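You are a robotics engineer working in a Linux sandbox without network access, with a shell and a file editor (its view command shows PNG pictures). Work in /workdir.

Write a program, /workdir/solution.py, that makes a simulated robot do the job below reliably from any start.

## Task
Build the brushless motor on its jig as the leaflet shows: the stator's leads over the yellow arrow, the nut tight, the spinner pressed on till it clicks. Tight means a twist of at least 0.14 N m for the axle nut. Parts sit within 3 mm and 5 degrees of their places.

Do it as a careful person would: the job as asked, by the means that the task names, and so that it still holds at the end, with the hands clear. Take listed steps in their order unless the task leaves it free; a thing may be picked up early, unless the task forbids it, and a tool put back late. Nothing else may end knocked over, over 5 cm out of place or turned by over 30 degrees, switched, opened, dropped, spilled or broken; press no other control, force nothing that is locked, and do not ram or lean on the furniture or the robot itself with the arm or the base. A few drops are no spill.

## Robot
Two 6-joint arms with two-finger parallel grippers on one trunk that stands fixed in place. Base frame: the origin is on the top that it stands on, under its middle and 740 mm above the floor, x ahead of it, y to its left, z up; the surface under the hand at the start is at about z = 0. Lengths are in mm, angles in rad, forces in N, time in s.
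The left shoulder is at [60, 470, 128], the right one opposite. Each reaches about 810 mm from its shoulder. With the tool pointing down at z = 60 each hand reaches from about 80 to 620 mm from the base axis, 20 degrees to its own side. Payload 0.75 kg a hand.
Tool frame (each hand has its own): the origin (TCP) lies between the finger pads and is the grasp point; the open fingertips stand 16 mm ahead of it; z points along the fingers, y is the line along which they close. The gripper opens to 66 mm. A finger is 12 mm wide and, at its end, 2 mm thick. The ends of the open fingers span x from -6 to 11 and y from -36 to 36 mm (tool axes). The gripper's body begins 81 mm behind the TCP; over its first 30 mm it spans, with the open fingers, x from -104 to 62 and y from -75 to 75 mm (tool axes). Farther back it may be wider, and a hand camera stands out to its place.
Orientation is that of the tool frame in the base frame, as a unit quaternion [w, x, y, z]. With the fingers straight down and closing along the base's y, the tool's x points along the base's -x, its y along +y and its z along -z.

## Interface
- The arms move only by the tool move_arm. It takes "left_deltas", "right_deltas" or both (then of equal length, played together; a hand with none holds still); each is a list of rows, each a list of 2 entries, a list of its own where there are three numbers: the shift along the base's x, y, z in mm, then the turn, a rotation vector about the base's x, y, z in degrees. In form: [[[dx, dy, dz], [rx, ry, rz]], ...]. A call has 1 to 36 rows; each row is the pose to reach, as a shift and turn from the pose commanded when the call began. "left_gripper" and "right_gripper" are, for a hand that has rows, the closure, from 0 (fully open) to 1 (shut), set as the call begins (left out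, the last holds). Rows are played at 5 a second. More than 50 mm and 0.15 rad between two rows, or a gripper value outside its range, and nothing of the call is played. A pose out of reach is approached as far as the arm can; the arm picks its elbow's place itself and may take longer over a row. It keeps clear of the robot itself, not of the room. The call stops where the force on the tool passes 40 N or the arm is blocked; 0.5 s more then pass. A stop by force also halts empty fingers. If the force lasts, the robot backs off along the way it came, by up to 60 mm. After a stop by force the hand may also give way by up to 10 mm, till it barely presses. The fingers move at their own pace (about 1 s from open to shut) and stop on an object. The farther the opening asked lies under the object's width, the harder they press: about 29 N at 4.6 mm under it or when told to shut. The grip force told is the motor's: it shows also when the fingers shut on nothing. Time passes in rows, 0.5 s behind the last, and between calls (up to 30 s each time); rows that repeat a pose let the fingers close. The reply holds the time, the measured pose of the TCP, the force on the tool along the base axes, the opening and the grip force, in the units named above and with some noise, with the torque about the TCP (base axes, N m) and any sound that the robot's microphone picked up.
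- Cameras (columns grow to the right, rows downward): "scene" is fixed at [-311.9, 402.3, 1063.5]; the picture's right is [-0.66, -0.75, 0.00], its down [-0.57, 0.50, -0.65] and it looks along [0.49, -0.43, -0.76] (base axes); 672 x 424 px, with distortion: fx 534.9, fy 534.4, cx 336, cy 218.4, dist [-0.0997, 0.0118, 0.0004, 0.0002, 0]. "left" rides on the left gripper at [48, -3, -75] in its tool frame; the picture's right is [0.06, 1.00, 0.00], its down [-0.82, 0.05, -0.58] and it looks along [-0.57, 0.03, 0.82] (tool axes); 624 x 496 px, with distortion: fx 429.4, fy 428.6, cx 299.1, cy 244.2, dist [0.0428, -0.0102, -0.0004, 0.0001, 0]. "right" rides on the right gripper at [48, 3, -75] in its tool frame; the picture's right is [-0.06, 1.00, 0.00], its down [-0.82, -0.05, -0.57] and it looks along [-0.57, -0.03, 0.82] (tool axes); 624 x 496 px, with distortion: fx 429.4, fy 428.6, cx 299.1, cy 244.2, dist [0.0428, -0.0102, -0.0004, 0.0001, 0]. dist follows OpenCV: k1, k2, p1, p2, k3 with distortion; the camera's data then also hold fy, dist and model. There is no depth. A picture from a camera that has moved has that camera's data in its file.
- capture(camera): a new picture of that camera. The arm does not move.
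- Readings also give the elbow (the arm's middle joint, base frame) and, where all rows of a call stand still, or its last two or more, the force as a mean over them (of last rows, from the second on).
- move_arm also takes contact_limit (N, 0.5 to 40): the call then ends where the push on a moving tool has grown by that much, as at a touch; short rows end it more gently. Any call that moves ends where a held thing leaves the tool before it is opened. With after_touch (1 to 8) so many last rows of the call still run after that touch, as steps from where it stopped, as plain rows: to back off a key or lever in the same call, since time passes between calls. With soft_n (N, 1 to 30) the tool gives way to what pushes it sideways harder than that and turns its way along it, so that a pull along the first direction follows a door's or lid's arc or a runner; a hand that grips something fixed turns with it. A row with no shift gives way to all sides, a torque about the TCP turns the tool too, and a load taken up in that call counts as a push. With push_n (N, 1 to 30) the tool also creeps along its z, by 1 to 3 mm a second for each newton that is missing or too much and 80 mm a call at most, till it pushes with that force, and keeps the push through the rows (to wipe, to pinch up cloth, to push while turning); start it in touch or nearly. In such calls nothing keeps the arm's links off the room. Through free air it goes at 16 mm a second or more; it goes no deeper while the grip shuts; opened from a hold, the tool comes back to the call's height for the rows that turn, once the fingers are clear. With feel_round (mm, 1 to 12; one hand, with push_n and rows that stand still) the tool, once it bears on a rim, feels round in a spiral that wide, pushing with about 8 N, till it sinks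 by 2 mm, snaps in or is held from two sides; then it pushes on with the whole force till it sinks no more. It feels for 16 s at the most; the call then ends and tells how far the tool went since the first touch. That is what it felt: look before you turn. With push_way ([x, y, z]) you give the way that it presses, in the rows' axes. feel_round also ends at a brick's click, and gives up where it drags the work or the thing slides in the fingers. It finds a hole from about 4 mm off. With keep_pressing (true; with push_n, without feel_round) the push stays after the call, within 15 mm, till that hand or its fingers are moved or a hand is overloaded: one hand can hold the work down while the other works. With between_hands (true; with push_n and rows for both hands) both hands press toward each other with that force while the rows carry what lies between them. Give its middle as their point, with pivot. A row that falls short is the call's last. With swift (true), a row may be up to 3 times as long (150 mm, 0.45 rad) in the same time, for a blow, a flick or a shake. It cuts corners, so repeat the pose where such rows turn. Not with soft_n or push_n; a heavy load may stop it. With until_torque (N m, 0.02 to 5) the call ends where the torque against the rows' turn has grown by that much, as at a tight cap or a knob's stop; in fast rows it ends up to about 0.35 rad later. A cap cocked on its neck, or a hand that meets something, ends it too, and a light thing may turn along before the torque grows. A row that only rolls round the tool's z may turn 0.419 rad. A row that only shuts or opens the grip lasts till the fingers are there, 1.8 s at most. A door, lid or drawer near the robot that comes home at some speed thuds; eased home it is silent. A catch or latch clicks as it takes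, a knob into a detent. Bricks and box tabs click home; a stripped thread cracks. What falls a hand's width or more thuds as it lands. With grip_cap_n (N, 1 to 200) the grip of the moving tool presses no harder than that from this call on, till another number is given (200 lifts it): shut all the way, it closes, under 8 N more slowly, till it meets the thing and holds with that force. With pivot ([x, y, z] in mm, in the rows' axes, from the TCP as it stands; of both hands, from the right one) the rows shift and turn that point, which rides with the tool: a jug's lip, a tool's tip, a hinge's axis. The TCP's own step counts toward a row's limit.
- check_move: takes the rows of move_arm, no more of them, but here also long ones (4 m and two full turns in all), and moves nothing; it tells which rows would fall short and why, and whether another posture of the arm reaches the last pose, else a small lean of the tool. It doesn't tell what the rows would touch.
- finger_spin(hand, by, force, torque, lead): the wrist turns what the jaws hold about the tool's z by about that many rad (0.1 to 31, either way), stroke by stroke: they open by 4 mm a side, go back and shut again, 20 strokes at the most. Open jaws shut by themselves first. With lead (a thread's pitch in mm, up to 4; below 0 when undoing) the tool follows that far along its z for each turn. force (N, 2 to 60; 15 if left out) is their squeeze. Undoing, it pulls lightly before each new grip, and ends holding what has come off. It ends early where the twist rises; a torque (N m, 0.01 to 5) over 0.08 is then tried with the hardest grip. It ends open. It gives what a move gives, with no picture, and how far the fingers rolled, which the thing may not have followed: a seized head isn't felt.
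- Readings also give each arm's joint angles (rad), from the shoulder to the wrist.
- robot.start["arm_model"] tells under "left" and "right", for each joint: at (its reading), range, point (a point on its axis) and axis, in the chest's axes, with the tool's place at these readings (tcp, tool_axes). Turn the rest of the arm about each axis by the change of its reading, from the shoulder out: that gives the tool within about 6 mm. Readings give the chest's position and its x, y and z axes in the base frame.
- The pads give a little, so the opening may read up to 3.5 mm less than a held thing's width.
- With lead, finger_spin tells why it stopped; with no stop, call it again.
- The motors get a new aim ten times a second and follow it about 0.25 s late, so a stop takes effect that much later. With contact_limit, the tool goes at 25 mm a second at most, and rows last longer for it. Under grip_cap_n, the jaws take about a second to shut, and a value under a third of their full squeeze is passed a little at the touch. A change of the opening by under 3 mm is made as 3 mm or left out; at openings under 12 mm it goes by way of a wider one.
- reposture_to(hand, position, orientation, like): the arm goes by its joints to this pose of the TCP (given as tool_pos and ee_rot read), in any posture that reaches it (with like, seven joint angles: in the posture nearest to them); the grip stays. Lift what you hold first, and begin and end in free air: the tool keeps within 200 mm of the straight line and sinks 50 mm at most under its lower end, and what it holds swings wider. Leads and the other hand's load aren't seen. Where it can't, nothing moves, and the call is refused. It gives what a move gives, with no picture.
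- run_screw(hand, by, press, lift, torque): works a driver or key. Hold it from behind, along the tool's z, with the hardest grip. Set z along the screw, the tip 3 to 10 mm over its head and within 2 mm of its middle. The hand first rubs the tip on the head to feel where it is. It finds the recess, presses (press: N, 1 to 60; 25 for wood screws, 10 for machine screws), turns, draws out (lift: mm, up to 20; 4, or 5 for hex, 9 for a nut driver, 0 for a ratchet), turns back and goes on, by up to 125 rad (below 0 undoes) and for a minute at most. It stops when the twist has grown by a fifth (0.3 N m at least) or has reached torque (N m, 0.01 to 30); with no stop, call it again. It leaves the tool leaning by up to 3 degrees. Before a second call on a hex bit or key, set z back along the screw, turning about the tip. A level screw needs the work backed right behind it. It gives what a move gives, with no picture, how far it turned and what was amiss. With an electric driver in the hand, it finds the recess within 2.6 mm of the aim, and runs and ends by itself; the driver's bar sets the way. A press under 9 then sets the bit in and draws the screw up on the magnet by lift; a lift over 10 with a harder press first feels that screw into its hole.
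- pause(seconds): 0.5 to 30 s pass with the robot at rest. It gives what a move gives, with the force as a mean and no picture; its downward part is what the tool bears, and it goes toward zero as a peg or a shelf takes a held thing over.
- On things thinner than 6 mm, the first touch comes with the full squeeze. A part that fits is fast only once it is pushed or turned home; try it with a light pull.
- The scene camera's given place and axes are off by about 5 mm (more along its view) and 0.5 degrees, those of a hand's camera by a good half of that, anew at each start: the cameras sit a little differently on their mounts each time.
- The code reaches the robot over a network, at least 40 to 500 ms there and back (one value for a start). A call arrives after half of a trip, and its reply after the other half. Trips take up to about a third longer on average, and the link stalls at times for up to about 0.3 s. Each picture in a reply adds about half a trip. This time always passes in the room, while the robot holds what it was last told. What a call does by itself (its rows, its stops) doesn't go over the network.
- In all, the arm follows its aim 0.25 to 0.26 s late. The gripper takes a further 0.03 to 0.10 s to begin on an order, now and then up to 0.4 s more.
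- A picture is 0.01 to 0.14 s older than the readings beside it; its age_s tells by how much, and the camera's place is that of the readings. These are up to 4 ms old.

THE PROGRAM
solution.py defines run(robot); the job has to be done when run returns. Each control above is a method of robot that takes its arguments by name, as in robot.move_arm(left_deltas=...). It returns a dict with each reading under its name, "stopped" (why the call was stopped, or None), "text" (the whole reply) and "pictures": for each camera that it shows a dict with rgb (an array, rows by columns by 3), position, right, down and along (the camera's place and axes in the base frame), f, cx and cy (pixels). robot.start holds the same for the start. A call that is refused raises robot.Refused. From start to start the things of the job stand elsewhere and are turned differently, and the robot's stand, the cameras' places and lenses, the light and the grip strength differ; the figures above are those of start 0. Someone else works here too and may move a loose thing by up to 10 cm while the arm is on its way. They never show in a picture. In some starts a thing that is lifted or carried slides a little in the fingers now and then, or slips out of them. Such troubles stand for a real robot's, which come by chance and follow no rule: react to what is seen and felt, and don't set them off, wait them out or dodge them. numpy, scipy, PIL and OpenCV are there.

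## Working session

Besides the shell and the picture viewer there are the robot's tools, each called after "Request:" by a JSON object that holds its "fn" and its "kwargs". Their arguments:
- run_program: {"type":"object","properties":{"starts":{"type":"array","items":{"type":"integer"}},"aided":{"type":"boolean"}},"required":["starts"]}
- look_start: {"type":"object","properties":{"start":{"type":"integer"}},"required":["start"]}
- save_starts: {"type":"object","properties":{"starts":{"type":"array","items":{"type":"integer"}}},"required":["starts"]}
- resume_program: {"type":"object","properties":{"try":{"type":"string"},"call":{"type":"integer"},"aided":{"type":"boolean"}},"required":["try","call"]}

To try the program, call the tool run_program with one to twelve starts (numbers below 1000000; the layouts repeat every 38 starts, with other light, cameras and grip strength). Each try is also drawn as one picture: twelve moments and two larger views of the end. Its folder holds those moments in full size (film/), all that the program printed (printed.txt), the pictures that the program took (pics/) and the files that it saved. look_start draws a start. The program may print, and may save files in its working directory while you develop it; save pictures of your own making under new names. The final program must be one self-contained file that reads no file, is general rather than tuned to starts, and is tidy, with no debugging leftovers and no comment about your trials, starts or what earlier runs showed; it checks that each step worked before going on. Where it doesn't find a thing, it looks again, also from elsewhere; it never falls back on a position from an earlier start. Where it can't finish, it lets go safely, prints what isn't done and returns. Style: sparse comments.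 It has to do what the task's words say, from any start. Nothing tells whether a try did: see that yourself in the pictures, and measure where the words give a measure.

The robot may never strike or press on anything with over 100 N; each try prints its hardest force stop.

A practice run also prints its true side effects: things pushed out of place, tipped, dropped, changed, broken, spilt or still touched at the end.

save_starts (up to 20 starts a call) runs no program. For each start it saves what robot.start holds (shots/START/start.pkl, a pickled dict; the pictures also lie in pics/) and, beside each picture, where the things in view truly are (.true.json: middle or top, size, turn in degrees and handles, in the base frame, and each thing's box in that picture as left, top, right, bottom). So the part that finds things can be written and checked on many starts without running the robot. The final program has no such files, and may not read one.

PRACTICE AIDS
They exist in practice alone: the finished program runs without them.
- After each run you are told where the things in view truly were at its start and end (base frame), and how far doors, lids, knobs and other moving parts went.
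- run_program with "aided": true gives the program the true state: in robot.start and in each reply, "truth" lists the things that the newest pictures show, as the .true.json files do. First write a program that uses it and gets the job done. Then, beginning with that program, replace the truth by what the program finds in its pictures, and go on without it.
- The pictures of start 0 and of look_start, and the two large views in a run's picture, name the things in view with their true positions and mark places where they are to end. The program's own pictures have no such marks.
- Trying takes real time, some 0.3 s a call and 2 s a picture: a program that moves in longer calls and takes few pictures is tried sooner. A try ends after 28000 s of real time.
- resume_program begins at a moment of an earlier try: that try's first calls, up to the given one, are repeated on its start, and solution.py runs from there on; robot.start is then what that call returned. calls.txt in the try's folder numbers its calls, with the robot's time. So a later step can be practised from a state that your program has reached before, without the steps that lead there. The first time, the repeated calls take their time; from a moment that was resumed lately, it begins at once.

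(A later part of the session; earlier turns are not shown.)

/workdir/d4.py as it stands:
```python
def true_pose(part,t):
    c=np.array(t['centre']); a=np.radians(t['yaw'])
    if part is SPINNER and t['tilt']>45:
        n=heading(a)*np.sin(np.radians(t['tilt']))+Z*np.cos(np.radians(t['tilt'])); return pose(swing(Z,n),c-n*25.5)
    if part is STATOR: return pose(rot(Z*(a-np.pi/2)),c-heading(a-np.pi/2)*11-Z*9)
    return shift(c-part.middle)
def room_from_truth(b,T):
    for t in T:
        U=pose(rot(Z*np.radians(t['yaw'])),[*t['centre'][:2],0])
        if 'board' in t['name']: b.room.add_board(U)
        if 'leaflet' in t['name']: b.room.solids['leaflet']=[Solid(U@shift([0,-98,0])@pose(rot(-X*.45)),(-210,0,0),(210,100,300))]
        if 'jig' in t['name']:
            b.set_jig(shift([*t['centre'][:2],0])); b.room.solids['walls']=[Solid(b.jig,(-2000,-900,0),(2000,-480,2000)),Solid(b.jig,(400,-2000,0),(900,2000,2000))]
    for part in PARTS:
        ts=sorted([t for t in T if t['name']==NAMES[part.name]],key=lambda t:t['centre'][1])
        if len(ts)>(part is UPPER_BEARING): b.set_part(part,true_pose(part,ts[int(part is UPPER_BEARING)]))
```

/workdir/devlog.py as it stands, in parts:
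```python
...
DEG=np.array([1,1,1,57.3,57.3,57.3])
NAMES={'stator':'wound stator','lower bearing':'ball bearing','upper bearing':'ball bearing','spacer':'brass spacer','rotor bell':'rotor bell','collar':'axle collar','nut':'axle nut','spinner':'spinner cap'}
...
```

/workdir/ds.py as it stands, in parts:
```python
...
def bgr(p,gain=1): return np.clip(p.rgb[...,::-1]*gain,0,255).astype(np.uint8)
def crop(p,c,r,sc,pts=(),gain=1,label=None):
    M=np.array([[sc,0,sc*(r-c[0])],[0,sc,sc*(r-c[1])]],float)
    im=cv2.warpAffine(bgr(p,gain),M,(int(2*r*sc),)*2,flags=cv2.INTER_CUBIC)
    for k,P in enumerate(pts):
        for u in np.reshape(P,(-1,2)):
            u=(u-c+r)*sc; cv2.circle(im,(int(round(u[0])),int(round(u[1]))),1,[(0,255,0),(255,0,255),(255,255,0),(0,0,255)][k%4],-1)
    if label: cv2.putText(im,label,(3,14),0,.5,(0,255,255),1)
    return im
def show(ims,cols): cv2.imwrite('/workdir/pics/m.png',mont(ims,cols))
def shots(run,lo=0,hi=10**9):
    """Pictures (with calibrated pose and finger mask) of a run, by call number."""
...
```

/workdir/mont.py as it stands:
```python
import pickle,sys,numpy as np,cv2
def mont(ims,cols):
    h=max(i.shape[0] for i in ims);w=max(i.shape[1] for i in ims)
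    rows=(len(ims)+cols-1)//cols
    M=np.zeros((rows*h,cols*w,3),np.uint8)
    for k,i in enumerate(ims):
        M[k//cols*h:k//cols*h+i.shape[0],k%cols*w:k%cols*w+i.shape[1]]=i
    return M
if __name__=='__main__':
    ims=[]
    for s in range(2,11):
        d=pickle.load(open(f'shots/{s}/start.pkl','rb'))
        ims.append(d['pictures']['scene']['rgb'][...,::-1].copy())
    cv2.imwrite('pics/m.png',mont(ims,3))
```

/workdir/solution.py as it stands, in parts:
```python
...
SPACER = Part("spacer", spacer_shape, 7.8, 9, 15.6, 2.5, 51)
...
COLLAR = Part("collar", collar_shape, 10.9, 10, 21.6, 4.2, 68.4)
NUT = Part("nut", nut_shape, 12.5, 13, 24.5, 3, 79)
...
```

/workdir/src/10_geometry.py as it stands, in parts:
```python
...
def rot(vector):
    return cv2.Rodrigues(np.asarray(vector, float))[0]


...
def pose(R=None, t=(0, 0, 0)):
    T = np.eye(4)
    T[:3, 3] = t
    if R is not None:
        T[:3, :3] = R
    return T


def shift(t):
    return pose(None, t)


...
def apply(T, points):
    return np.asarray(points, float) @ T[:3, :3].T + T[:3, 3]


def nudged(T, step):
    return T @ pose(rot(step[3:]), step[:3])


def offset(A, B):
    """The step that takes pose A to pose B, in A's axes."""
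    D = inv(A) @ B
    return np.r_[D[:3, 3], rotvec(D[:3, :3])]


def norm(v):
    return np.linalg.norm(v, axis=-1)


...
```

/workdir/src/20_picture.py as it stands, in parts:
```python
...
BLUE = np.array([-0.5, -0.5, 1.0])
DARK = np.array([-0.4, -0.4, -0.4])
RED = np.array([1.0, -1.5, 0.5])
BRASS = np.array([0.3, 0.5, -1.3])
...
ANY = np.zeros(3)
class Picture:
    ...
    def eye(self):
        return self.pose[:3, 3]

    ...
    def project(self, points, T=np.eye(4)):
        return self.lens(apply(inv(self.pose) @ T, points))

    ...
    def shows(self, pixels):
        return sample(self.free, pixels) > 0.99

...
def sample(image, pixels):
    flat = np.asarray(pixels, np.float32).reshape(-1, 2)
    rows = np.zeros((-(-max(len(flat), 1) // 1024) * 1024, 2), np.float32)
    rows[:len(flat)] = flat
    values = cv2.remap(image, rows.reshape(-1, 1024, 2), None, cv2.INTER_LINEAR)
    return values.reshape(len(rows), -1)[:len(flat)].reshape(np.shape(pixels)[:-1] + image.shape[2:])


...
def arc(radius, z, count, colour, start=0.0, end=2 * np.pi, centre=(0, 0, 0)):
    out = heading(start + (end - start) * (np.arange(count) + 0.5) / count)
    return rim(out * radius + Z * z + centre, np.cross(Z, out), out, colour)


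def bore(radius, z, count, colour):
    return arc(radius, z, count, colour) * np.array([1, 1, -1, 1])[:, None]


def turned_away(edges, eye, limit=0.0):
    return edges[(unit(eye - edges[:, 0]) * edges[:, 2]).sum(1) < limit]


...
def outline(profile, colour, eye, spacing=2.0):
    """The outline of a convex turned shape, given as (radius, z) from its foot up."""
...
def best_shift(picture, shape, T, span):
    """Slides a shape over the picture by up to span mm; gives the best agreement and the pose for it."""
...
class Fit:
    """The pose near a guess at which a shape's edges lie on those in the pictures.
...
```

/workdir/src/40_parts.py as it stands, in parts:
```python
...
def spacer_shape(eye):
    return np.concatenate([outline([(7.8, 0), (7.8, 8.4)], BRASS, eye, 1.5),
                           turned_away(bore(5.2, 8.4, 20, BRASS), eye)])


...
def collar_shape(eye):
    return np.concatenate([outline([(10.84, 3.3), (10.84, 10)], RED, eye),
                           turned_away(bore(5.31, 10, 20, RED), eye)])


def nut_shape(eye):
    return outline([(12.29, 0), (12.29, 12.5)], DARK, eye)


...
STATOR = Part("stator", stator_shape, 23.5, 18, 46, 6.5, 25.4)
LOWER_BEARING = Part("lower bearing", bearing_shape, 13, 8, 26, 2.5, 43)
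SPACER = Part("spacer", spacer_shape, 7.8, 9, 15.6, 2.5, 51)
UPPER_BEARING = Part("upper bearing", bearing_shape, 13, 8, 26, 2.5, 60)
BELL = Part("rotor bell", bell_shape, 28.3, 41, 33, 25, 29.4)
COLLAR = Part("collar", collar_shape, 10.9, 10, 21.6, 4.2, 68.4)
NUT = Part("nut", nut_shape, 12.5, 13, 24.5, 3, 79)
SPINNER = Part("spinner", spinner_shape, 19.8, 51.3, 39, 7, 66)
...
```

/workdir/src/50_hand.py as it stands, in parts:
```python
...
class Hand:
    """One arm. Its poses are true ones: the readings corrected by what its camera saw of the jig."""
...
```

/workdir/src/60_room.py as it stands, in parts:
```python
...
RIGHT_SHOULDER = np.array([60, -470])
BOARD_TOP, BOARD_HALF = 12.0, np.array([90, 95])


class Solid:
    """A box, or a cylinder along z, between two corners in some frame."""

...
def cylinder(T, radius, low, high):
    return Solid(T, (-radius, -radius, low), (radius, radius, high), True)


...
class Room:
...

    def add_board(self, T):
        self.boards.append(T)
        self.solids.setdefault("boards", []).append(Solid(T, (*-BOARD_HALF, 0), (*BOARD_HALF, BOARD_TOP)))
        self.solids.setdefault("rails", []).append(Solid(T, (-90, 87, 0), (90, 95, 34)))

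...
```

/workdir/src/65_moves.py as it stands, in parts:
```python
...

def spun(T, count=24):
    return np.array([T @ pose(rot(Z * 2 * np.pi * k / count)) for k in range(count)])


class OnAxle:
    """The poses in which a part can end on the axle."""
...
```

```bash
cd /workdir && cat > s1.py <<'EOF'
from ds import *
import sys
run=sys.argv[1]
P,d=shots(run,'survey')
for t in d['things']: print(t['name'],t['centre'],t['yaw'],t.get('tilt'))
show([cv2.resize(bgr(p),None,fx=.6,fy=.6,interpolation=cv2.INTER_AREA) for p in P],5)
print([ (p.n,p.eye.round()) for p in P])
EOF
python3 s1.py 012_start35
```

```text
wound stator [416.0, 119.0, 21.0] -151.0 0
ball bearing [319.0, 161.0, 23.0] -125.0 0
ball bearing [259.0, 74.0, 23.0] -125.0 0
brass spacer [337.0, 20.0, 24.0] -125.0 0
rotor bell [235.0, -472.0, 27.0] -15.0 14
axle collar [272.0, -338.0, 22.0] -76.0 0
axle nut [241.0, -146.0, 7.0] -53.0 0
spinner cap [326.0, -433.0, 31.0] 19.0 91
motor jig [330.0, -150.0, 43.0] -90.0 0
rotor parts board [336.0, -368.0, 17.0] -76.0 0
motor leaflet [600.0, -186.0, 133.0] -86.0 0
stator parts board [333.0, 84.0, 17.0] -125.0 0
[(34, array([ 294., -332.,  177.])), (65, array([ 173., -501.,  306.])), (68, array([ 195., -249.,  326.])), (71, array([ 236., -128.,  303.])), (74, array([279.,  10., 262.])), (77, array([202., -35., 261.])), (80, array([227., -96., 334.])), (83, array([ 208., -259.,  332.])), (86, array([ 173., -401.,  335.])), (89, array([ 161., -497.,  334.])), (92, array([ 306., -505.,  327.])), (95, array([ 310., -379.,  332.])), (98, array([ 330., -232.,  330.])), (101, array([ 315., -127.,  304.])), (104, array([305., -15., 264.])), (107, array([384., -41., 208.])), (110, array([ 379., -153.,  266.])), (113, array([ 396., -260.,  305.])), (116, array([ 436., -374.,  335.])),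 (119, array([ 432., -510.,  334.]))]
```

View /workdir/pics/m.png

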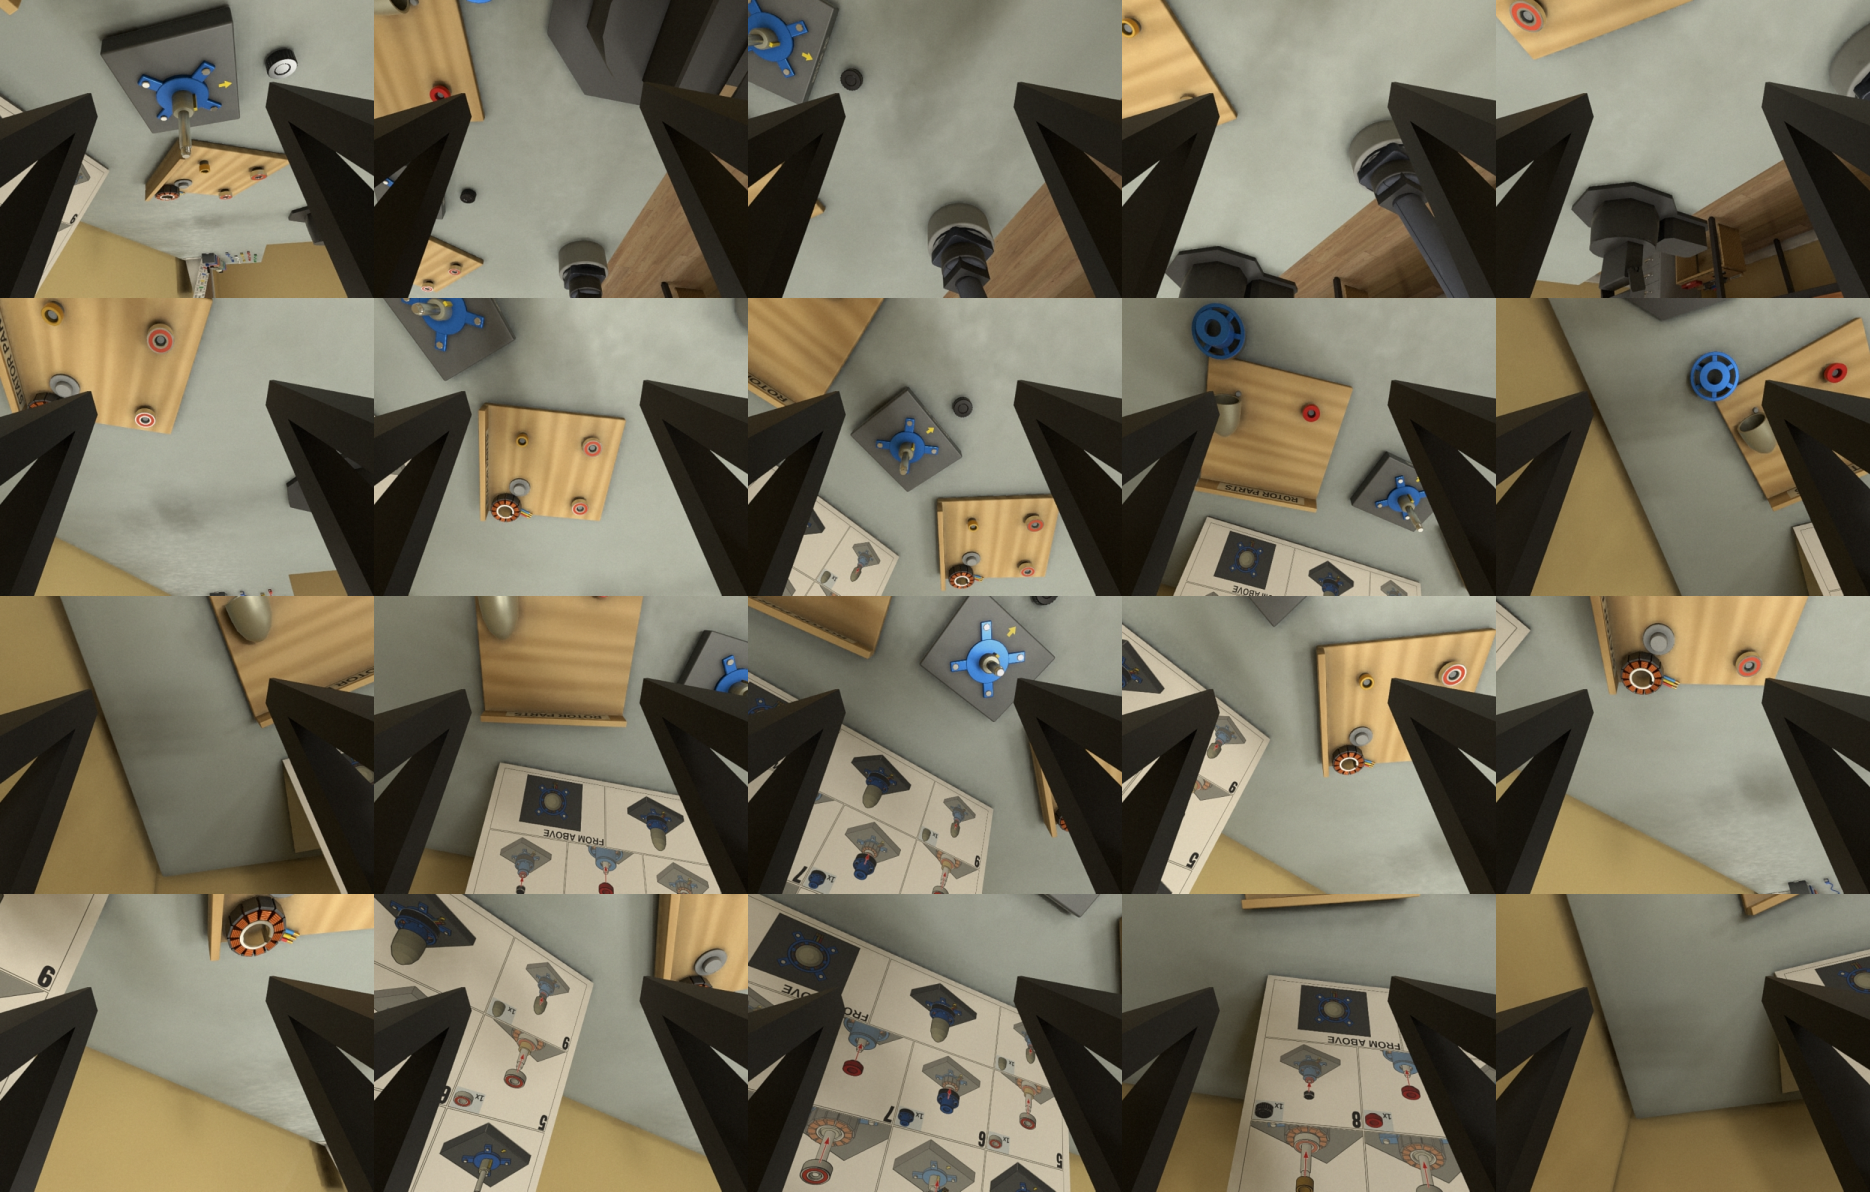

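```bash
cd /workdir && grep -n -E "stator|=====" runs/012_start9/dev.txt | head -30; grep -n -E "stator" runs/011_start36/dev.txt | head; grep -n -E "stator" runs/012_start11/dev.txt | head
```

```text
47:[119] ===== stator
49:[123] locate stator 76 0.86 [ 1.6  0.1 -0.4] T26/27
67:[145] take stator 33 0.36 [ 1.5 -0.5 -3.1 -2.8  1.3 -3.7] truth [ 0.2 -1.  -3.8] T23/27
73:    say('=====',part.name); b.fetch(part); b.thread_on(part)
83:<run_path>.Trouble: the stator is not where it was
21:[29] ===== stator
25:[37] take stator 85 0.96 [-0.5 -0.9  0.3 -0.8  0.9 -0.0] truth [-0.4  1.7 -1.2] T1/0
26:[39] take stator 78 0.89 [-0.1 -0.1  0.3  0.0  0.1  0.1] truth [-0.4  1.7 -0.9] T1/0
29:[53] hold stator 45.5 72 0.88 [ 0.8 -0.5  0.8  0.0 -0.3 -0.1] truth [ 0.2  0.8 -0.4] T1/0
31:[56] hold stator 45.5 74 0.9 [ 0.2 -0.0  0.2  0.1 -0.2 -0.0] truth [-0.1 -1.   0.2] T2/0
34:[64] hold stator 45.5 73 0.89 [-0.2 -0.0 -0.2  0.0  0.3 -0.1] truth [ 0.3 -0.2 -0.5] T1/1
47:[75] seated 0.73 [   0.4    0.2   24.8    1.9    1.5 -179.8] [-0.1 -0.1  0.0 -0.6  1.0  0.1] [ 0.2 -0.  -0.5] T2/1 [{'name': 'wound stator', 'centre': [269.0, -200.0, 34.0], 'size': [44.0, 66.0, 18.0], 'yaw': -90.0, 'tilt': 1, 'foot_top_z': [25.0, 44.0]}]
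48:[78] after 0.85 [   0.9   -0.3   23.6    1.9    0.7 -179.9] [{'name': 'wound stator', 'centre': [269.0, -200.0, 34.0], 'size': [44.0, 66.0, 18.0], 'yaw': -90.0, 'tilt': 0, 'foot_top_z': [25.0, 43.0]}]
47:[119] ===== stator
49:[123] locate stator 92 1.0 [ 0.2  1.1 -1.7] T1/0
52:[127] take stator 89 0.99 [ 0.2  0.6  0.2 -0.1  0.2  0.2] truth [ 0.2  0.4 -1.5] T1/0
53:[129] take stator 86 0.93 [-0.0 -0.2  0.5 -0.4  0.1  0.1] truth [ 0.2  0.6 -1. ] T1/0
56:[133] hold stator 45.1 85 0.97 [ 0.3 -0.1 -1.2 -0.2  0.3 -2.6] truth [-0.1  0.9 -0.9] T2/0
58:[136] hold stator 45.1 80 0.91 [-0.0 -0.0 -0.0 -0.1  0.1 -0.0] truth [ 0.  -0.  -1.3] T0/1
61:[140] hold stator 45.1 82 0.93 [ 0.0  0.0  0.0  0.1 -0.1 -0.0] truth [ 0.5 -0.5 -0.8] T0/1
75:[152] hold stator 45.1 75 0.85 [-0.0  0.0  0.1 -0.2  0.2 -0.0] truth [ 0.3 -0.1 -1.3] T0/1
77:[155] after 0.87 [  0.3   0.1  23.9  -1.5  -1.0 179.9] [{'name': 'wound stator', 'centre': [319.0, -150.0, 34.0], 'size': [44.0, 66.0, 18.0], 'yaw': -90.0, 'tilt': 0, 'foot_top_z': [25.0, 43.0]}]
```

```bash
cd /workdir && python3 fv.py 4 1.3 012_start9:123:130,60,490,380 145:130,60,490,380 011_start36:39:130,60,490,380 64:130,60,490,380 78:130,60,490,380 012_start11:123:130,60,490,380 129:130,60,490,380 152:130,60,490,380
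```

```text
(no output)
```

View /workdir/pics/m.png

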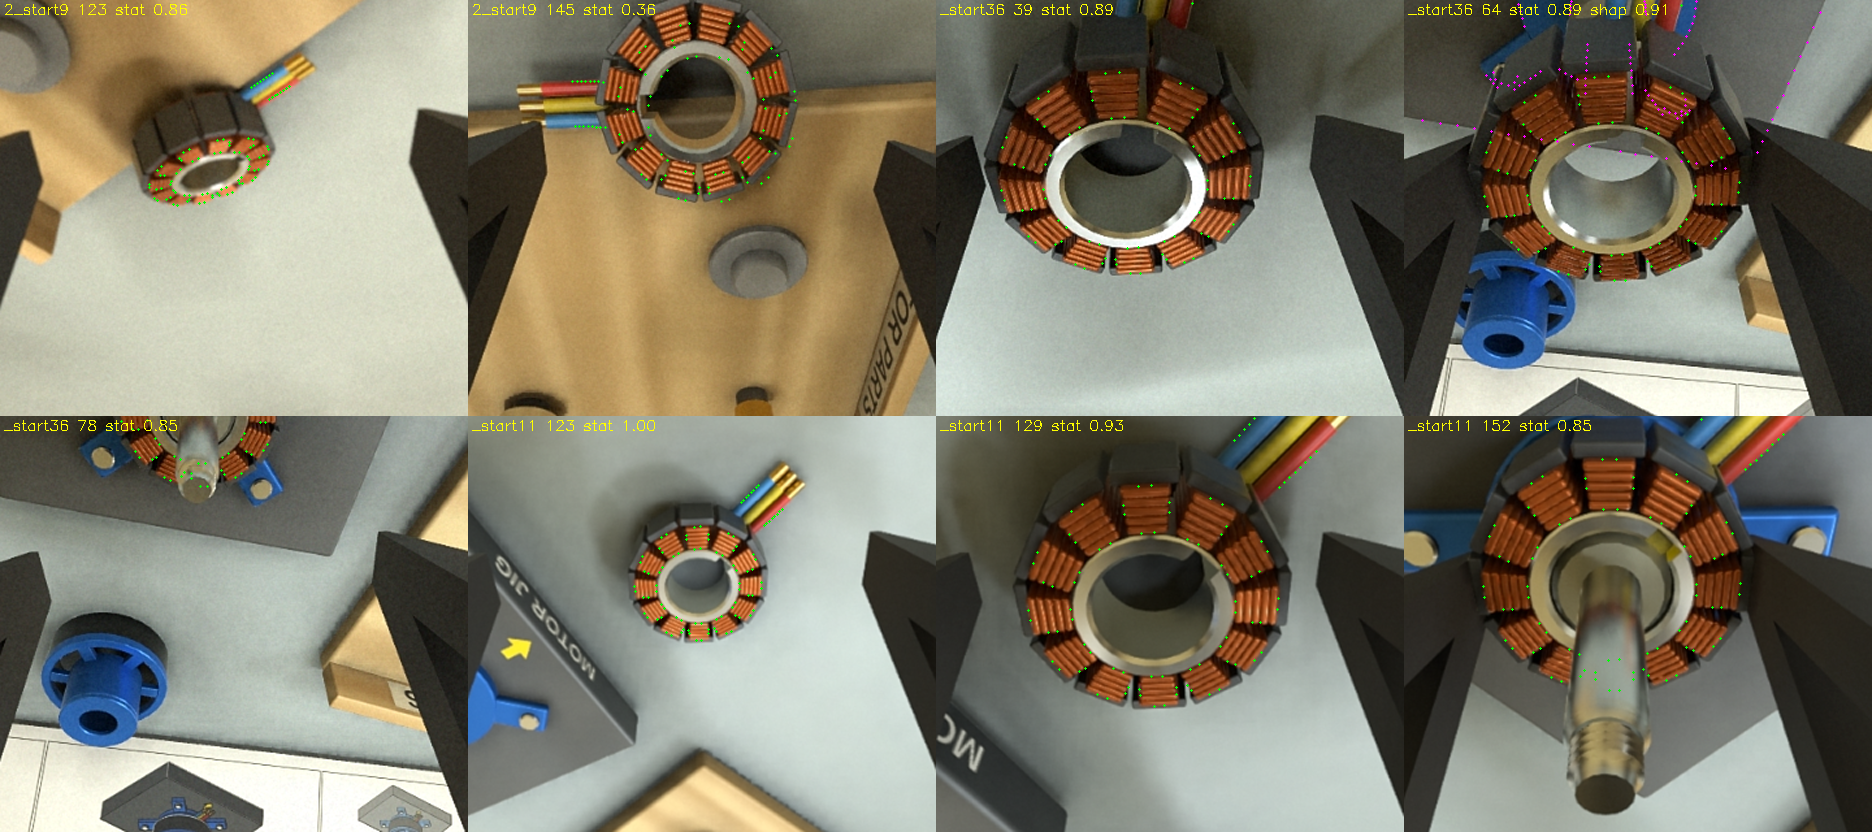

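```bash
cd /workdir && cat > s2.py <<'EOF'
from ds import *
import sys
exec(open('devlog.py').read().split('_look=Hand.look')[0])
ims=[]
for run in ['012_start35','012_start9','012_start1','012_start11']:
    P,d=shots(run,'survey')
    for t in d['things']:
        if 'board' not in t['name']: continue
        U=pose(rot(Z*np.radians(t['yaw'])),[*t['centre'][:2],0])
        c,mod=((-35,40),[(16,12),(16,15),(8,15),(8,25)]) if 'stator' in t['name'] else ((50,-55),[(4,12),(4,20)])
        C=apply(U,[*c,15]); ok=[p for p in P if p.shows(p.project(C)[None]).all() and (abs(p.project(C)-p.size/2)<p.size/2-30).all()]
        ok.sort(key=lambda p:norm(p.eye-C))
        for p in ok[:2]:
            s=norm(p.eye-C)/p.focal[0]
            ims.append(crop(p,p.project(C),28/s,300/(56/s)+1e-6,[p.project(arc(r,z,24,ANY,centre=(*c,0))[:,0],U) for r,z in mod],label=run[-7:]))
show([cv2.resize(i,(300,300)) for i in ims],6)
EOF
python3 s2.py
```

```text
(no output)
```

View /workdir/pics/m.png

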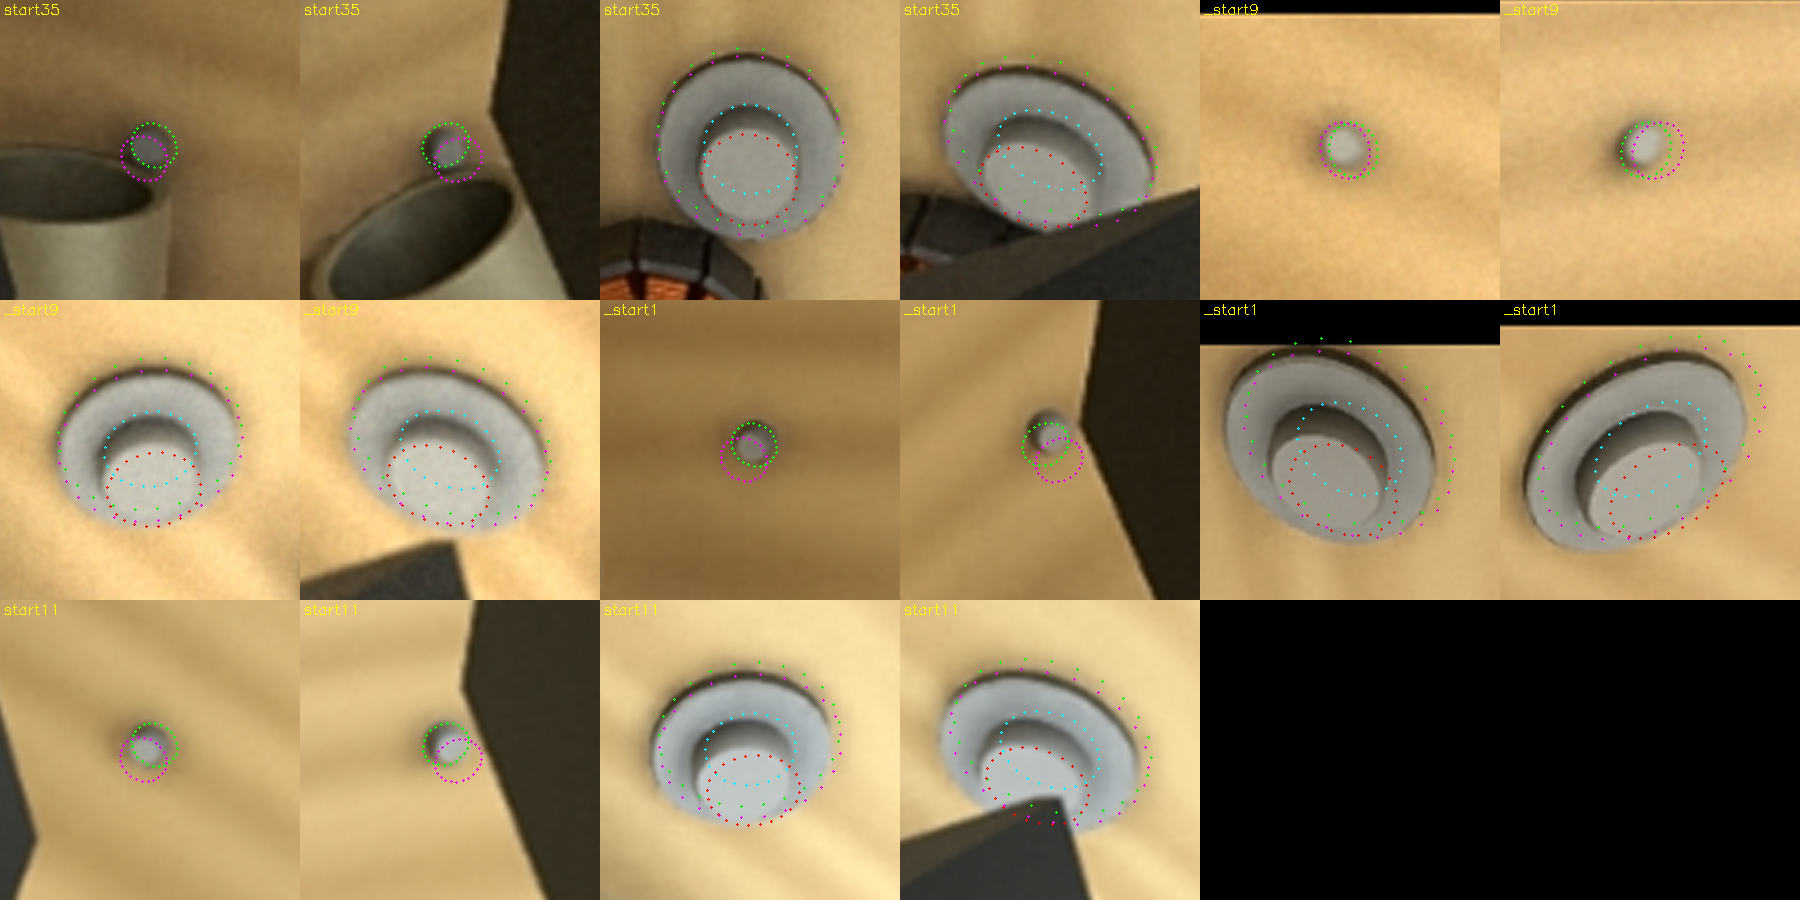

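```bash
cd /workdir && python3 - <<'EOF'
import re
def sub(f,a,b,cnt=1):
    s=open(f).read(); assert a in s,(f,a); open(f,'w').write(s.replace(a,b,cnt))
sub('src/60_room.py','''BOARD_TOP, BOARD_HALF = 12.0, np.array([90, 95])
''','''BOARD_TOP, BOARD_HALF = 12.0, np.array([90, 95])
# The pegs on the two boards, as (x, y, radius, top).
STATOR_PEGS = [(-55, -55, 7, 26), (50, -55, 7, 26), (50, 40, 5, 26), (-35, 40, 16.5, 16.5), (-35, 40, 9, 27)]
ROTOR_PEGS = [(-45, -55, 5, 25), (50, -55, 3.5, 17)]
''')
sub('src/60_room.py','''    def add_board(self, T):
        self.boards.append(T)
''','''    def add_board(self, T, pegs):
        self.boards.append(T)
        self.solids.setdefault("pegs", []).extend(cylinder(T @ shift([x, y, 0]), r, 0, z) for x, y, r, z in pegs)
''')
sub('d4.py',"b.room.add_board(U)","b.room.add_board(U,STATOR_PEGS if 'stator' in t['name'] else ROTOR_PEGS)")
EOF
cat > r2.py <<'EOF'
# tune radii: z bias of fits against truth (true support heights), by distance
from ds import *
import sys,collections
exec(open('devlog.py').read().split('_look=Hand.look')[0])
def mk(name,r):
    if name=='spacer_shape': return lambda eye: np.concatenate([outline([(r, 0), (r, 8.6)], BRASS, eye, 1.5), turned_away(bore(5.2, 8.6, 20, BRASS), eye)])
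    if name=='collar_shape': return lambda eye: np.concatenate([outline([(r, 3.3), (r, 10)], RED, eye), turned_away(bore(5.31, 10, 20, RED), eye)])
    if name=='nut_shape': return lambda eye: outline([(r, 0), (r, 12.5)], DARK, eye)
SH={'spacer_shape':(SPACER,[7.8,7.9,8.0]),'collar_shape':(COLLAR,[10.84,10.95,11.05]),'nut_shape':(NUT,[12.29,12.1,12.0])}
R=collections.defaultdict(list)
for run in sys.argv[1:]:
    P,d=shots(run); P={p.n:p for p in P}
    for n,name,pts,hits,q,T in d['fits']:
        if name in SH and q>.6:
            part,rs=SH[name]; p=P[n]; ts=[t for t in p.truth if t['name']==NAMES[part.name]]
            if not ts: continue
            row=[]
            for r in rs:
                f=Fit([p],mk(name,r),T,[10,10,10,.015,.015,.02],(3,2,2,2)); c=apply(f.pose,part.middle); t=ts[0]
                row+=[c[2]-t['centre'][2],norm(c[:2]-t['centre'][:2]),f.quality]
            if abs(row[0])<8: print(run,n,name,np.array(row),round(norm(p.eye-c)),t['centre'][2])
EOF
python3 r2.py 011_start36 011_start11 011_start13 011_start49 012_start11 2>&1 | sort -k3,3 | head -60
```

```text
011_start13 232 collar_shape [ 1.39  1.28  0.93  0.16  1.11  0.93 -0.89  1.23  0.93] 196 22.0
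011_start13 236 collar_shape [ 1.28  0.99  0.93  0.37  0.81  0.96 -0.47  0.74  0.96] 137 22.0
011_start13 238 collar_shape [1.47 1.14 0.93 0.78 0.93 0.93 0.15 0.82 0.96] 107 22.0
011_start13 242 collar_shape [ 0.61  1.07  1.   -0.03  0.86  1.   -0.63  0.74  1.  ] 104 54.0
011_start13 245 collar_shape [ 0.9   1.55  0.97  0.21  1.29  0.97 -0.42  1.08  0.97] 104 98.0
011_start13 248 collar_shape [ 0.98  1.14  1.    0.31  0.93  1.   -0.3   0.81  1.  ] 103 94.0
011_start13 253 collar_shape [1.62 0.36 1.   0.9  0.33 0.97 0.29 0.54 0.97] 103 73.0
011_start13 256 collar_shape [2.41 0.8  1.   1.46 0.72 1.   0.6  0.77 1.  ] 137 73.0
011_start36 211 collar_shape [ 1.19  1.86  0.93 -0.04  1.24  0.93 -1.17  0.67  0.93] 194 22.0
011_start36 215 collar_shape [ 1.28  1.67  0.96  0.38  1.36  0.96 -0.45  1.06  0.96] 136 22.0
011_start36 217 collar_shape [1.41 1.96 0.96 0.75 1.62 0.93 0.15 1.32 0.93] 106 22.0
011_start36 223 collar_shape [1.4  2.22 1.   0.71 1.86 1.   0.09 1.54 1.  ] 103 53.0
011_start36 226 collar_shape [ 1.22  0.95  1.    0.57  0.73  1.   -0.03  0.61  1.  ] 103 100.0
011_start36 228 collar_shape [ 0.69  1.01  1.    0.05  0.85  1.   -0.54  0.8   1.  ] 103 94.0
011_start36 233 collar_shape [1.47 1.47 1.   0.83 1.13 1.   0.22 0.81 1.  ] 102 73.0
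011_start36 236 collar_shape [2.16 1.4  0.98 1.25 1.19 0.98 0.42 1.04 0.98] 134 73.0
011_start13 260 nut_shape [-4.01  2.42  0.9  -2.03  2.04  0.9  -1.05  2.05  0.85] 183 7.0
011_start36 240 nut_shape [-2.98  2.19  0.98 -0.84  1.18  0.93  0.21  0.74  0.93] 193 7.0
011_start36 244 nut_shape [-1.5   1.36  0.86  0.09  0.77  0.86  1.02  0.57  0.76] 128 7.0
011_start36 246 nut_shape [-1.69  1.96  0.64 -0.57  1.3   0.69  0.01  0.98  0.71] 103 7.0
011_start36 252 nut_shape [-1.33  1.08  0.96 -0.27  0.5   0.96  0.3   0.21  0.92] 98 37.0
011_start36 255 nut_shape [-1.68  1.02  0.84 -0.64  0.75  0.84  0.09  0.9   0.8 ] 98 105.0
011_start36 260 nut_shape [-1.49  1.17  0.72 -0.48  0.8   0.68 -0.05  0.76  0.64] 99 98.0
011_start36 273 nut_shape [-2.46  0.89  0.81 -0.99  0.45  0.79 -0.18  0.48  0.76] 121 86.0
011_start11 107 spacer_shape [-0.46  0.64  0.91 -1.93  1.24  0.91 -3.39  1.96  0.91] 191 24.0
011_start11 111 spacer_shape [ 1.51  1.39  0.93  0.44  1.02  0.93 -0.67  0.87  0.93] 133 24.0
011_start11 113 spacer_shape [ 1.49  1.67  0.98  0.73  1.22  0.98 -0.04  0.84  0.98] 102 24.0
011_start11 130 spacer_shape [ 1.31  1.87  1.    0.63  1.61  1.   -0.02  1.48  1.  ] 99 49.0
011_start13 115 spacer_shape [ 0.83  1.63  0.93 -0.28  2.05  0.91 -1.66  2.63  0.91] 191 24.0
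011_start13 119 spacer_shape [ 0.28  2.07  0.81 -1.05  2.35  0.84 -2.3   2.67  0.84] 137 24.0
011_start13 121 spacer_shape [1.96 1.67 0.87 1.04 1.82 0.89 0.04 2.07 0.85] 105 24.0
011_start13 135 spacer_shape [2.51 1.48 1.   1.73 1.36 1.   1.   1.33 1.  ] 103 50.0
011_start13 138 spacer_shape [1.88 1.94 0.9  1.1  1.63 0.9  0.39 1.36 0.9 ] 103 106.0
011_start13 142 spacer_shape [1.66 1.91 0.86 0.8  1.56 0.83 0.   1.25 0.83] 103 93.0
011_start13 145 spacer_shape [1.53 1.18 0.86 0.75 0.83 0.87 0.04 0.51 0.87] 103 92.0
011_start36 116 spacer_shape [-0.32  1.42  0.96 -1.68  1.89  0.94 -3.06  2.49  0.94] 189 24.0
011_start36 120 spacer_shape [-0.22  1.35  0.88 -1.53  1.54  0.89 -2.77  1.81  0.86] 135 24.0
011_start36 122 spacer_shape [ 1.38  1.74  0.91  0.38  1.47  0.93 -0.51  1.38  0.91] 103 24.0
011_start36 126 spacer_shape [2.58 2.1  1.   1.91 1.81 1.   1.21 1.55 1.  ] 101 48.0
011_start36 129 spacer_shape [2.5  1.5  0.93 1.71 1.08 0.93 1.   0.74 0.93] 101 108.0
011_start36 132 spacer_shape [2.13 1.16 0.85 1.46 0.86 0.86 0.69 0.54 0.86] 102 91.0
012_start11 195 spacer_shape [-0.03  1.64  0.87 -1.5   2.23  0.87 -2.53  2.7   0.87] 193 24.0
012_start11 199 spacer_shape [ 1.32  1.4   0.91  0.3   1.34  0.89 -0.72  1.48  0.89] 134 24.0
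012_start11 201 spacer_shape [ 1.48  1.44  0.94  0.56  1.24  0.94 -0.43  1.34  0.92] 106 24.0
012_start11 211 spacer_shape [1.74 1.89 1.   1.13 1.57 1.   0.46 1.27 1.  ] 101 47.0
012_start11 214 spacer_shape [2.12 1.22 0.96 1.5  0.88 1.   0.8  0.62 1.  ] 102 104.0
012_start11 222 spacer_shape [1.45 1.04 0.93 0.79 0.72 0.89 0.1  0.56 0.89] 102 92.0
```

```bash
cd /workdir && python3 - <<'EOF'
def sub(f,a,b,cnt=1):
    s=open(f).read(); assert a in s,(f,a); open(f,'w').write(s.replace(a,b,cnt))
f='src/40_parts.py'
sub(f,"outline([(7.8, 0), (7.8, 8.4)], BRASS, eye, 1.5)","outline([(8, 0), (8, 8.6)], BRASS, eye, 1.5)")
sub(f,"bore(5.2, 8.4, 20, BRASS)","bore(5.2, 8.6, 20, BRASS)")
sub(f,"[(10.84, 3.3), (10.84, 10)]","[(11.02, 3.3), (11.02, 10)]")
sub(f,"[(12.29, 0), (12.29, 12.5)]","[(12.03, 0), (12.03, 12.5)]")
sub(f,'spacer_shape, 7.8, 9, 15.6','spacer_shape, 8, 9, 16')
sub(f,'collar_shape, 10.9, 10, 21.6','collar_shape, 11, 10, 22')
sub(f,'nut_shape, 12.5, 13, 24.5','nut_shape, 12.2, 13, 24')
open(f,'a').write('''

def turned(T, part, angle):
    """A part's pose after a turn about the vertical through its middle."""
    middle = apply(T, part.middle)
    return pose(rot(Z * angle), middle) @ shift(-middle) @ T


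def spun(T, count=24):
    return np.array([T @ pose(rot(Z * 2 * np.pi * k / count)) for k in range(count)])


def lead_signal(picture, T):
    """How plainly the blue, yellow and red leads show where a stator at T has them."""
    along, across, lead = np.meshgrid([27, 29.5, 32, 34.5], [-1.5, 0, 1.5], [3.85, 0, -3.85])
    pixels = picture.project(np.stack([along, across + lead, 0 * along + 3.5], -1), T)
    blue, yellow, red = np.moveaxis(sample(picture.rgb, pixels), 2, 0)
    signal = np.minimum((blue - yellow) @ BLUE, (red - yellow) @ RED) / (yellow.mean(-1) + 20)
    return np.sort(signal * picture.shows(pixels).all(-1), 1)[:, -2].max()


def by_leads(picture, T):
    """Which of the twelve like turns of a stator its leads show; None if they are hidden."""
    poses = spun(T, 12)
    signals = [lead_signal(picture, S) for S in poses]
    return poses[np.argmax(signals)] if max(signals) > 0.5 else None


def recognise(picture, part, T, span, rise, lean):
    """The best fit of a part within span mm sideways of T; its height and lean may be about so far off."""
    if part in (NUT, COLLAR, SPACER):
        lean = 0.015  # Their outlines do not tell a lean.
    angles = {STATOR: (0, 0.17, -0.17), SPINNER: (0, 0.15, -0.15)}.get(part, [0])
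    starts = [T] + [best_shift(picture, part.shape, turned(T, part, angle), span)[1] for angle in angles]
    level = T[:3, :3].T @ np.diag([4, 4, rise])
    slack = [*norm(level), lean, lean, 0.15 if part is STATOR else 1e-3]
    fit = max((Fit([picture], part.shape, S, slack, (7, 5, 3, 2, 2)) for S in starts), key=lambda fit: fit.hits)
    if part is STATOR:
        led = by_leads(picture, fit.pose)
        if led is not None:
            fit = Fit([picture], part.shape, led, slack, (3, 2, 2))
        fit.leads_seen = led is not None
    return fit
''')
sub('src/65_moves.py','''def spun(T, count=24):
    return np.array([T @ pose(rot(Z * 2 * np.pi * k / count)) for k in range(count)])


''','')
EOF
cat > r3.py <<'EOF'
# test recognise from perturbed starts on logged fits
from ds import *
import sys,collections,time
exec(open('devlog.py').read().split('_look=Hand.look')[0])
SH={'stator_shape':STATOR,'bearing_shape':LOWER_BEARING,'spacer_shape':SPACER,'bell_shape':BELL,'collar_shape':COLLAR,'nut_shape':NUT,'spinner_shape':SPINNER}
R=collections.defaultdict(list); rng=np.random.default_rng(0); t0=time.time(); N=0; bad=[]
for run in sys.argv[1:]:
    P,d=shots(run); P={p.n:p for p in P}
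    for n,name,pts,hits,q,T in d['fits']:
        if name in SH and (q>.6 or name=='stator_shape'):
            part=SH[name]; p=P[n]; ref=recognise(p,part,T,4,3,.1)
            if part is STATOR: print(run,n,round(q,2),round(ref.quality,2),ref.leads_seen,np.array([lead_signal(p,S) for S in spun(ref.pose,12)]))
            for k in range(3):
                G=nudged(ref.pose,np.r_[rng.uniform(-6,6,2),rng.normal()*1.5,rng.normal(size=2)*(.05 if part not in(NUT,COLLAR,SPACER) else 0),rng.uniform(-.2,.2)*(part is STATOR)])
                f=recognise(p,part,G,10,3,.1); N+=1; o=offset(ref.pose,f.pose); R[name].append((norm(o[:2]),abs(o[2]),norm(o[3:5])*57,abs(o[5])*57*(part is STATOR),f.quality))
                if norm(o[:2])>1.5: bad.append((run,n,name,o*DEG,f.quality,ref.quality))
for k in sorted(R): a=np.array(R[k]); print(k,len(a),np.median(a,0),a.max(0),a[:,4].min())
for b in bad: print(b)
print((time.time()-t0)/N)
EOF
python3 r3.py 011_start36 011_start13 012_start9 012_start11 012_start35 012_start1
```

```text
011_start36 33 1.0 1.0 True [ 0.9   0.    0.   -0.01  0.   -0.    0.   -0.   -0.01 -0.01 -0.01  0.01]
011_start36 37 0.96 0.97 True [ 0.71  0.    0.01  0.01 -0.01 -0.   -0.03 -0.01 -0.   -0.   -0.01  0.01]
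011_start36 39 0.89 0.89 True [ 0.73 -0.01  0.02  0.    0.   -0.17  0.01 -0.2   0.02 -0.01 -0.    0.02]
011_start36 53 0.88 0.89 True [ 0.72  0.01 -0.    0.   -0.   -0.26  0.04 -0.12  0.05 -0.    0.   -0.01]
011_start36 56 0.9 0.91 True [ 1.07  0.11  0.    0.01 -0.   -0.21  0.04 -0.03  0.11  0.    0.01  0.  ]
011_start36 64 0.89 0.91 True [ 1.08  0.09  0.01  0.03 -0.   -0.24  0.12 -0.03  0.05  0.   -0.   -0.01]
011_start36 75 0.73 0.74 True [ 1.04  0.01  0.01  0.01 -0.   -0.09  0.18 -0.32  0.01 -0.    0.   -0.17]
011_start36 78 0.85 0.86 False [ 0.    0.    0.    0.    0.07 -0.03 -0.01  0.01 -0.11  0.01  0.    0.  ]
011_start13 33 1.0 1.0 True [ 1.03 -0.01  0.    0.01 -0.1   0.05 -0.09  0.01 -0.    0.   -0.01  0.01]
011_start13 37 1.0 1.0 True [ 0.85  0.    0.   -0.    0.   -0.    0.06 -0.05  0.01 -0.   -0.01  0.  ]
011_start13 39 0.88 0.93 True [ 1.    0.    0.   -0.   -0.    0.21  0.06 -0.08  0.    0.   -0.   -0.  ]
011_start13 44 0.89 0.92 True [ 0.89  0.02 -0.    0.   -0.    0.07  0.04 -0.01 -0.   -0.   -0.   -0.  ]
011_start13 48 0.86 0.87 True [ 1.1  -0.02 -0.    0.   -0.    0.01  0.   -0.03 -0.   -0.   -0.    0.01]
011_start13 54 0.91 0.94 True [ 1.1   0.07 -0.02  0.   -0.    0.01  0.01 -0.08 -0.   -0.    0.   -0.  ]
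011_start13 63 0.89 0.93 True [ 1.12  0.14 -0.02  0.    0.    0.07  0.02 -0.1  -0.   -0.    0.   -0.  ]
011_start13 74 0.73 0.77 True [ 1.11  0.03 -0.    0.    0.    0.14 -0.01 -0.03 -0.   -0.    0.02 -0.3 ]
011_start13 77 0.7 0.71 False [ 0.    0.    0.    0.   -0.   -0.01  0.04  0.   -0.09  0.    0.    0.  ]
012_start9 123 0.86 0.9 True [ 0.77  0.01  0.01 -0.02 -0.03  0.01  0.    0.12  0.01 -0.23  0.01  0.01]
012_start9 145 0.36 1.0 True [ 0.92 -0.01  0.    0.02 -0.01  0.01  0.06  0.01  0.02  0.    0.01  0.01]
012_start11 123 1.0 1.0 True [ 0.85 -0.   -0.   -0.01  0.01  0.01  0.    0.   -0.    0.   -0.   -0.  ]
012_start11 127 0.99 1.0 True [ 0.84  0.   -0.   -0.01  0.01  0.    0.01 -0.    0.   -0.01 -0.    0.  ]
012_start11 129 0.93 0.92 True [ 0.87 -0.01 -0.   -0.01  0.    0.    0.    0.01 -0.11 -0.   -0.    0.  ]
012_start11 133 0.97 0.97 True [ 0.81 -0.01 -0.    0.    0.01 -0.   -0.   -0.   -0.04  0.    0.   -0.  ]
012_start11 136 0.91 0.94 True [ 0.86 -0.   -0.   -0.    0.   -0.    0.    0.   -0.05  0.03  0.   -0.  ]
012_start11 140 0.93 0.97 True [ 0.86  0.   -0.   -0.01 -0.01  0.   -0.   -0.   -0.06  0.03  0.    0.  ]
012_start11 152 0.85 0.82 True [ 0.86  0.02 -0.03 -0.01  0.06 -0.    0.    0.08 -0.08  0.04  0.   -0.  ]
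012_start11 155 0.87 0.88 True [ 0.85  0.   -0.   -0.01  0.07  0.02  0.01  0.03  0.   -0.    0.01 -0.17]
012_start35 123 1.0 1.0 True [ 0.84  0.    0.01 -0.    0.02  0.02  0.02  0.03  0.04 -0.13 -0.09  0.1 ]
012_start35 145 1.0 1.0 True [ 0.89  0.    0.    0.    0.02  0.02  0.01 -0.05  0.    0.01  0.    0.  ]
012_start35 147 0.99 0.99 True [ 0.92  0.    0.01  0.01  0.02  0.04 -0.01 -0.09  0.02 -0.    0.   -0.  ]
012_start35 164 0.16 0.93 True [ 0.93  0.    0.01 -0.   -0.   -0.    0.05 -0.03 -0.    0.    0.   -0.  ]
012_start1 123 1.0 1.0 False [ 0.06  0.08  0.   -0.   -0.    0.    0.01 -0.01  0.01  0.01 -0.1   0.02]
012_start1 127 0.99 0.98 True [ 0.97 -0.    0.    0.    0.01  0.   -0.    0.   -0.    0.01 -0.    0.  ]
012_start1 129 0.94 0.98 True [ 0.95  0.    0.   -0.   -0.   -0.    0.   -0.01  0.    0.01  0.   -0.  ]
012_start1 146 0.07 0.15 False [-0.   -0.06  0.02  0.    0.    0.   -0.06  0.   -0.01  0.   -0.   -0.01]
bearing_shape 120 [0.04 0.05 0.14 0.   1.  ] [0.46 0.68 1.24 0.   1.  ] 0.7547169811320755
bell_shape 48 [0.01 0.01 0.02 0.   0.85] [2.35 2.64 6.05 0.   0.94] 0.4166666666666667
collar_shape 48 [0.06 0.11 0.19 0.   0.98] [0.46 0.9  0.35 0.   1.  ] 0.9333333333333333
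nut_shape 27 [0.08 0.22 0.2  0.   0.78] [8.79 6.54 0.55 0.   0.96] 0.39473684210526316
spacer_shape 57 [0.14 0.25 0.22 0.   0.9 ] [0.95 1.88 0.41 0.   1.  ] 0.8260869565217391
stator_shape 105 [0.   0.   0.01 0.   0.94] [13.48  7.9  11.53 30.04  1.  ] 0.2727272727272727
('011_start36', 75, 'stator_shape', array([  5.3 ,  -0.93,   3.63,   2.66,  -0.5 , -10.49]), np.float64(0.2727272727272727), np.float64(0.7439024390243902))
('011_start36', 193, 'bell_shape', array([-0.54, -1.74,  1.14, -1.83, -0.02, -0.03]), np.float64(0.603448275862069), np.float64(0.8620689655172413))
('011_start36', 204, 'bell_shape', array([-1.1 , -2.08, -2.64, -5.27,  3.03, -0.15]), np.float64(0.4166666666666667), np.float64(0.7627118644067796))
('011_start36', 260, 'nut_shape', array([ 2.94,  4.37, -6.54, -0.09,  0.08, -0.  ]), np.float64(0.5925925925925926), np.float64(0.64))
('011_start36', 264, 'nut_shape', array([ 3.89,  7.61, -0.19, -0.16, -0.11, -0.  ]), np.float64(0.4166666666666667), np.float64(0.4827586206896552))
('011_start36', 264, 'nut_shape', array([ 3.98,  7.84, -0.54, -0.12, -0.13,  0.  ]), np.float64(0.39473684210526316), np.float64(0.4827586206896552))
('011_start13', 63, 'stator_shape', array([-2.54, -0.17, -1.88, -8.8 ,  1.14, -1.23]), np.float64(0.3855421686746988), np.float64(0.926829268292683))
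('011_start13', 63, 'stator_shape', array([-12.17,  -1.98,  -7.9 ,  -2.34,   2.94,  -0.82]), np.float64(0.4772727272727273), np.float64(0.926829268292683))
('012_start11', 136, 'stator_shape', array([ 3.72,  3.58, -0.35,  6.15, -9.82, -2.98]), np.float64(0.3333333333333333), np.float64(0.9431818181818182))
('012_start1', 146, 'stator_shape', array([11.98,  6.18,  1.66,  5.08, -9.32, -3.57]), np.float64(0.48148148148148145), np.float64(0.15306122448979592))
('012_start1', 146, 'stator_shape', array([ 8.6 ,  3.93, -3.36, -2.47,  1.77, -3.64]), np.float64(0.9634146341463414), np.float64(0.15306122448979592))
('012_start1', 146, 'stator_shape', array([ 8.6 ,  3.93, -3.36, -2.47,  1.76, -3.64]), np.float64(0.9634146341463414), np.float64(0.15306122448979592))
0.03473737622484749
```

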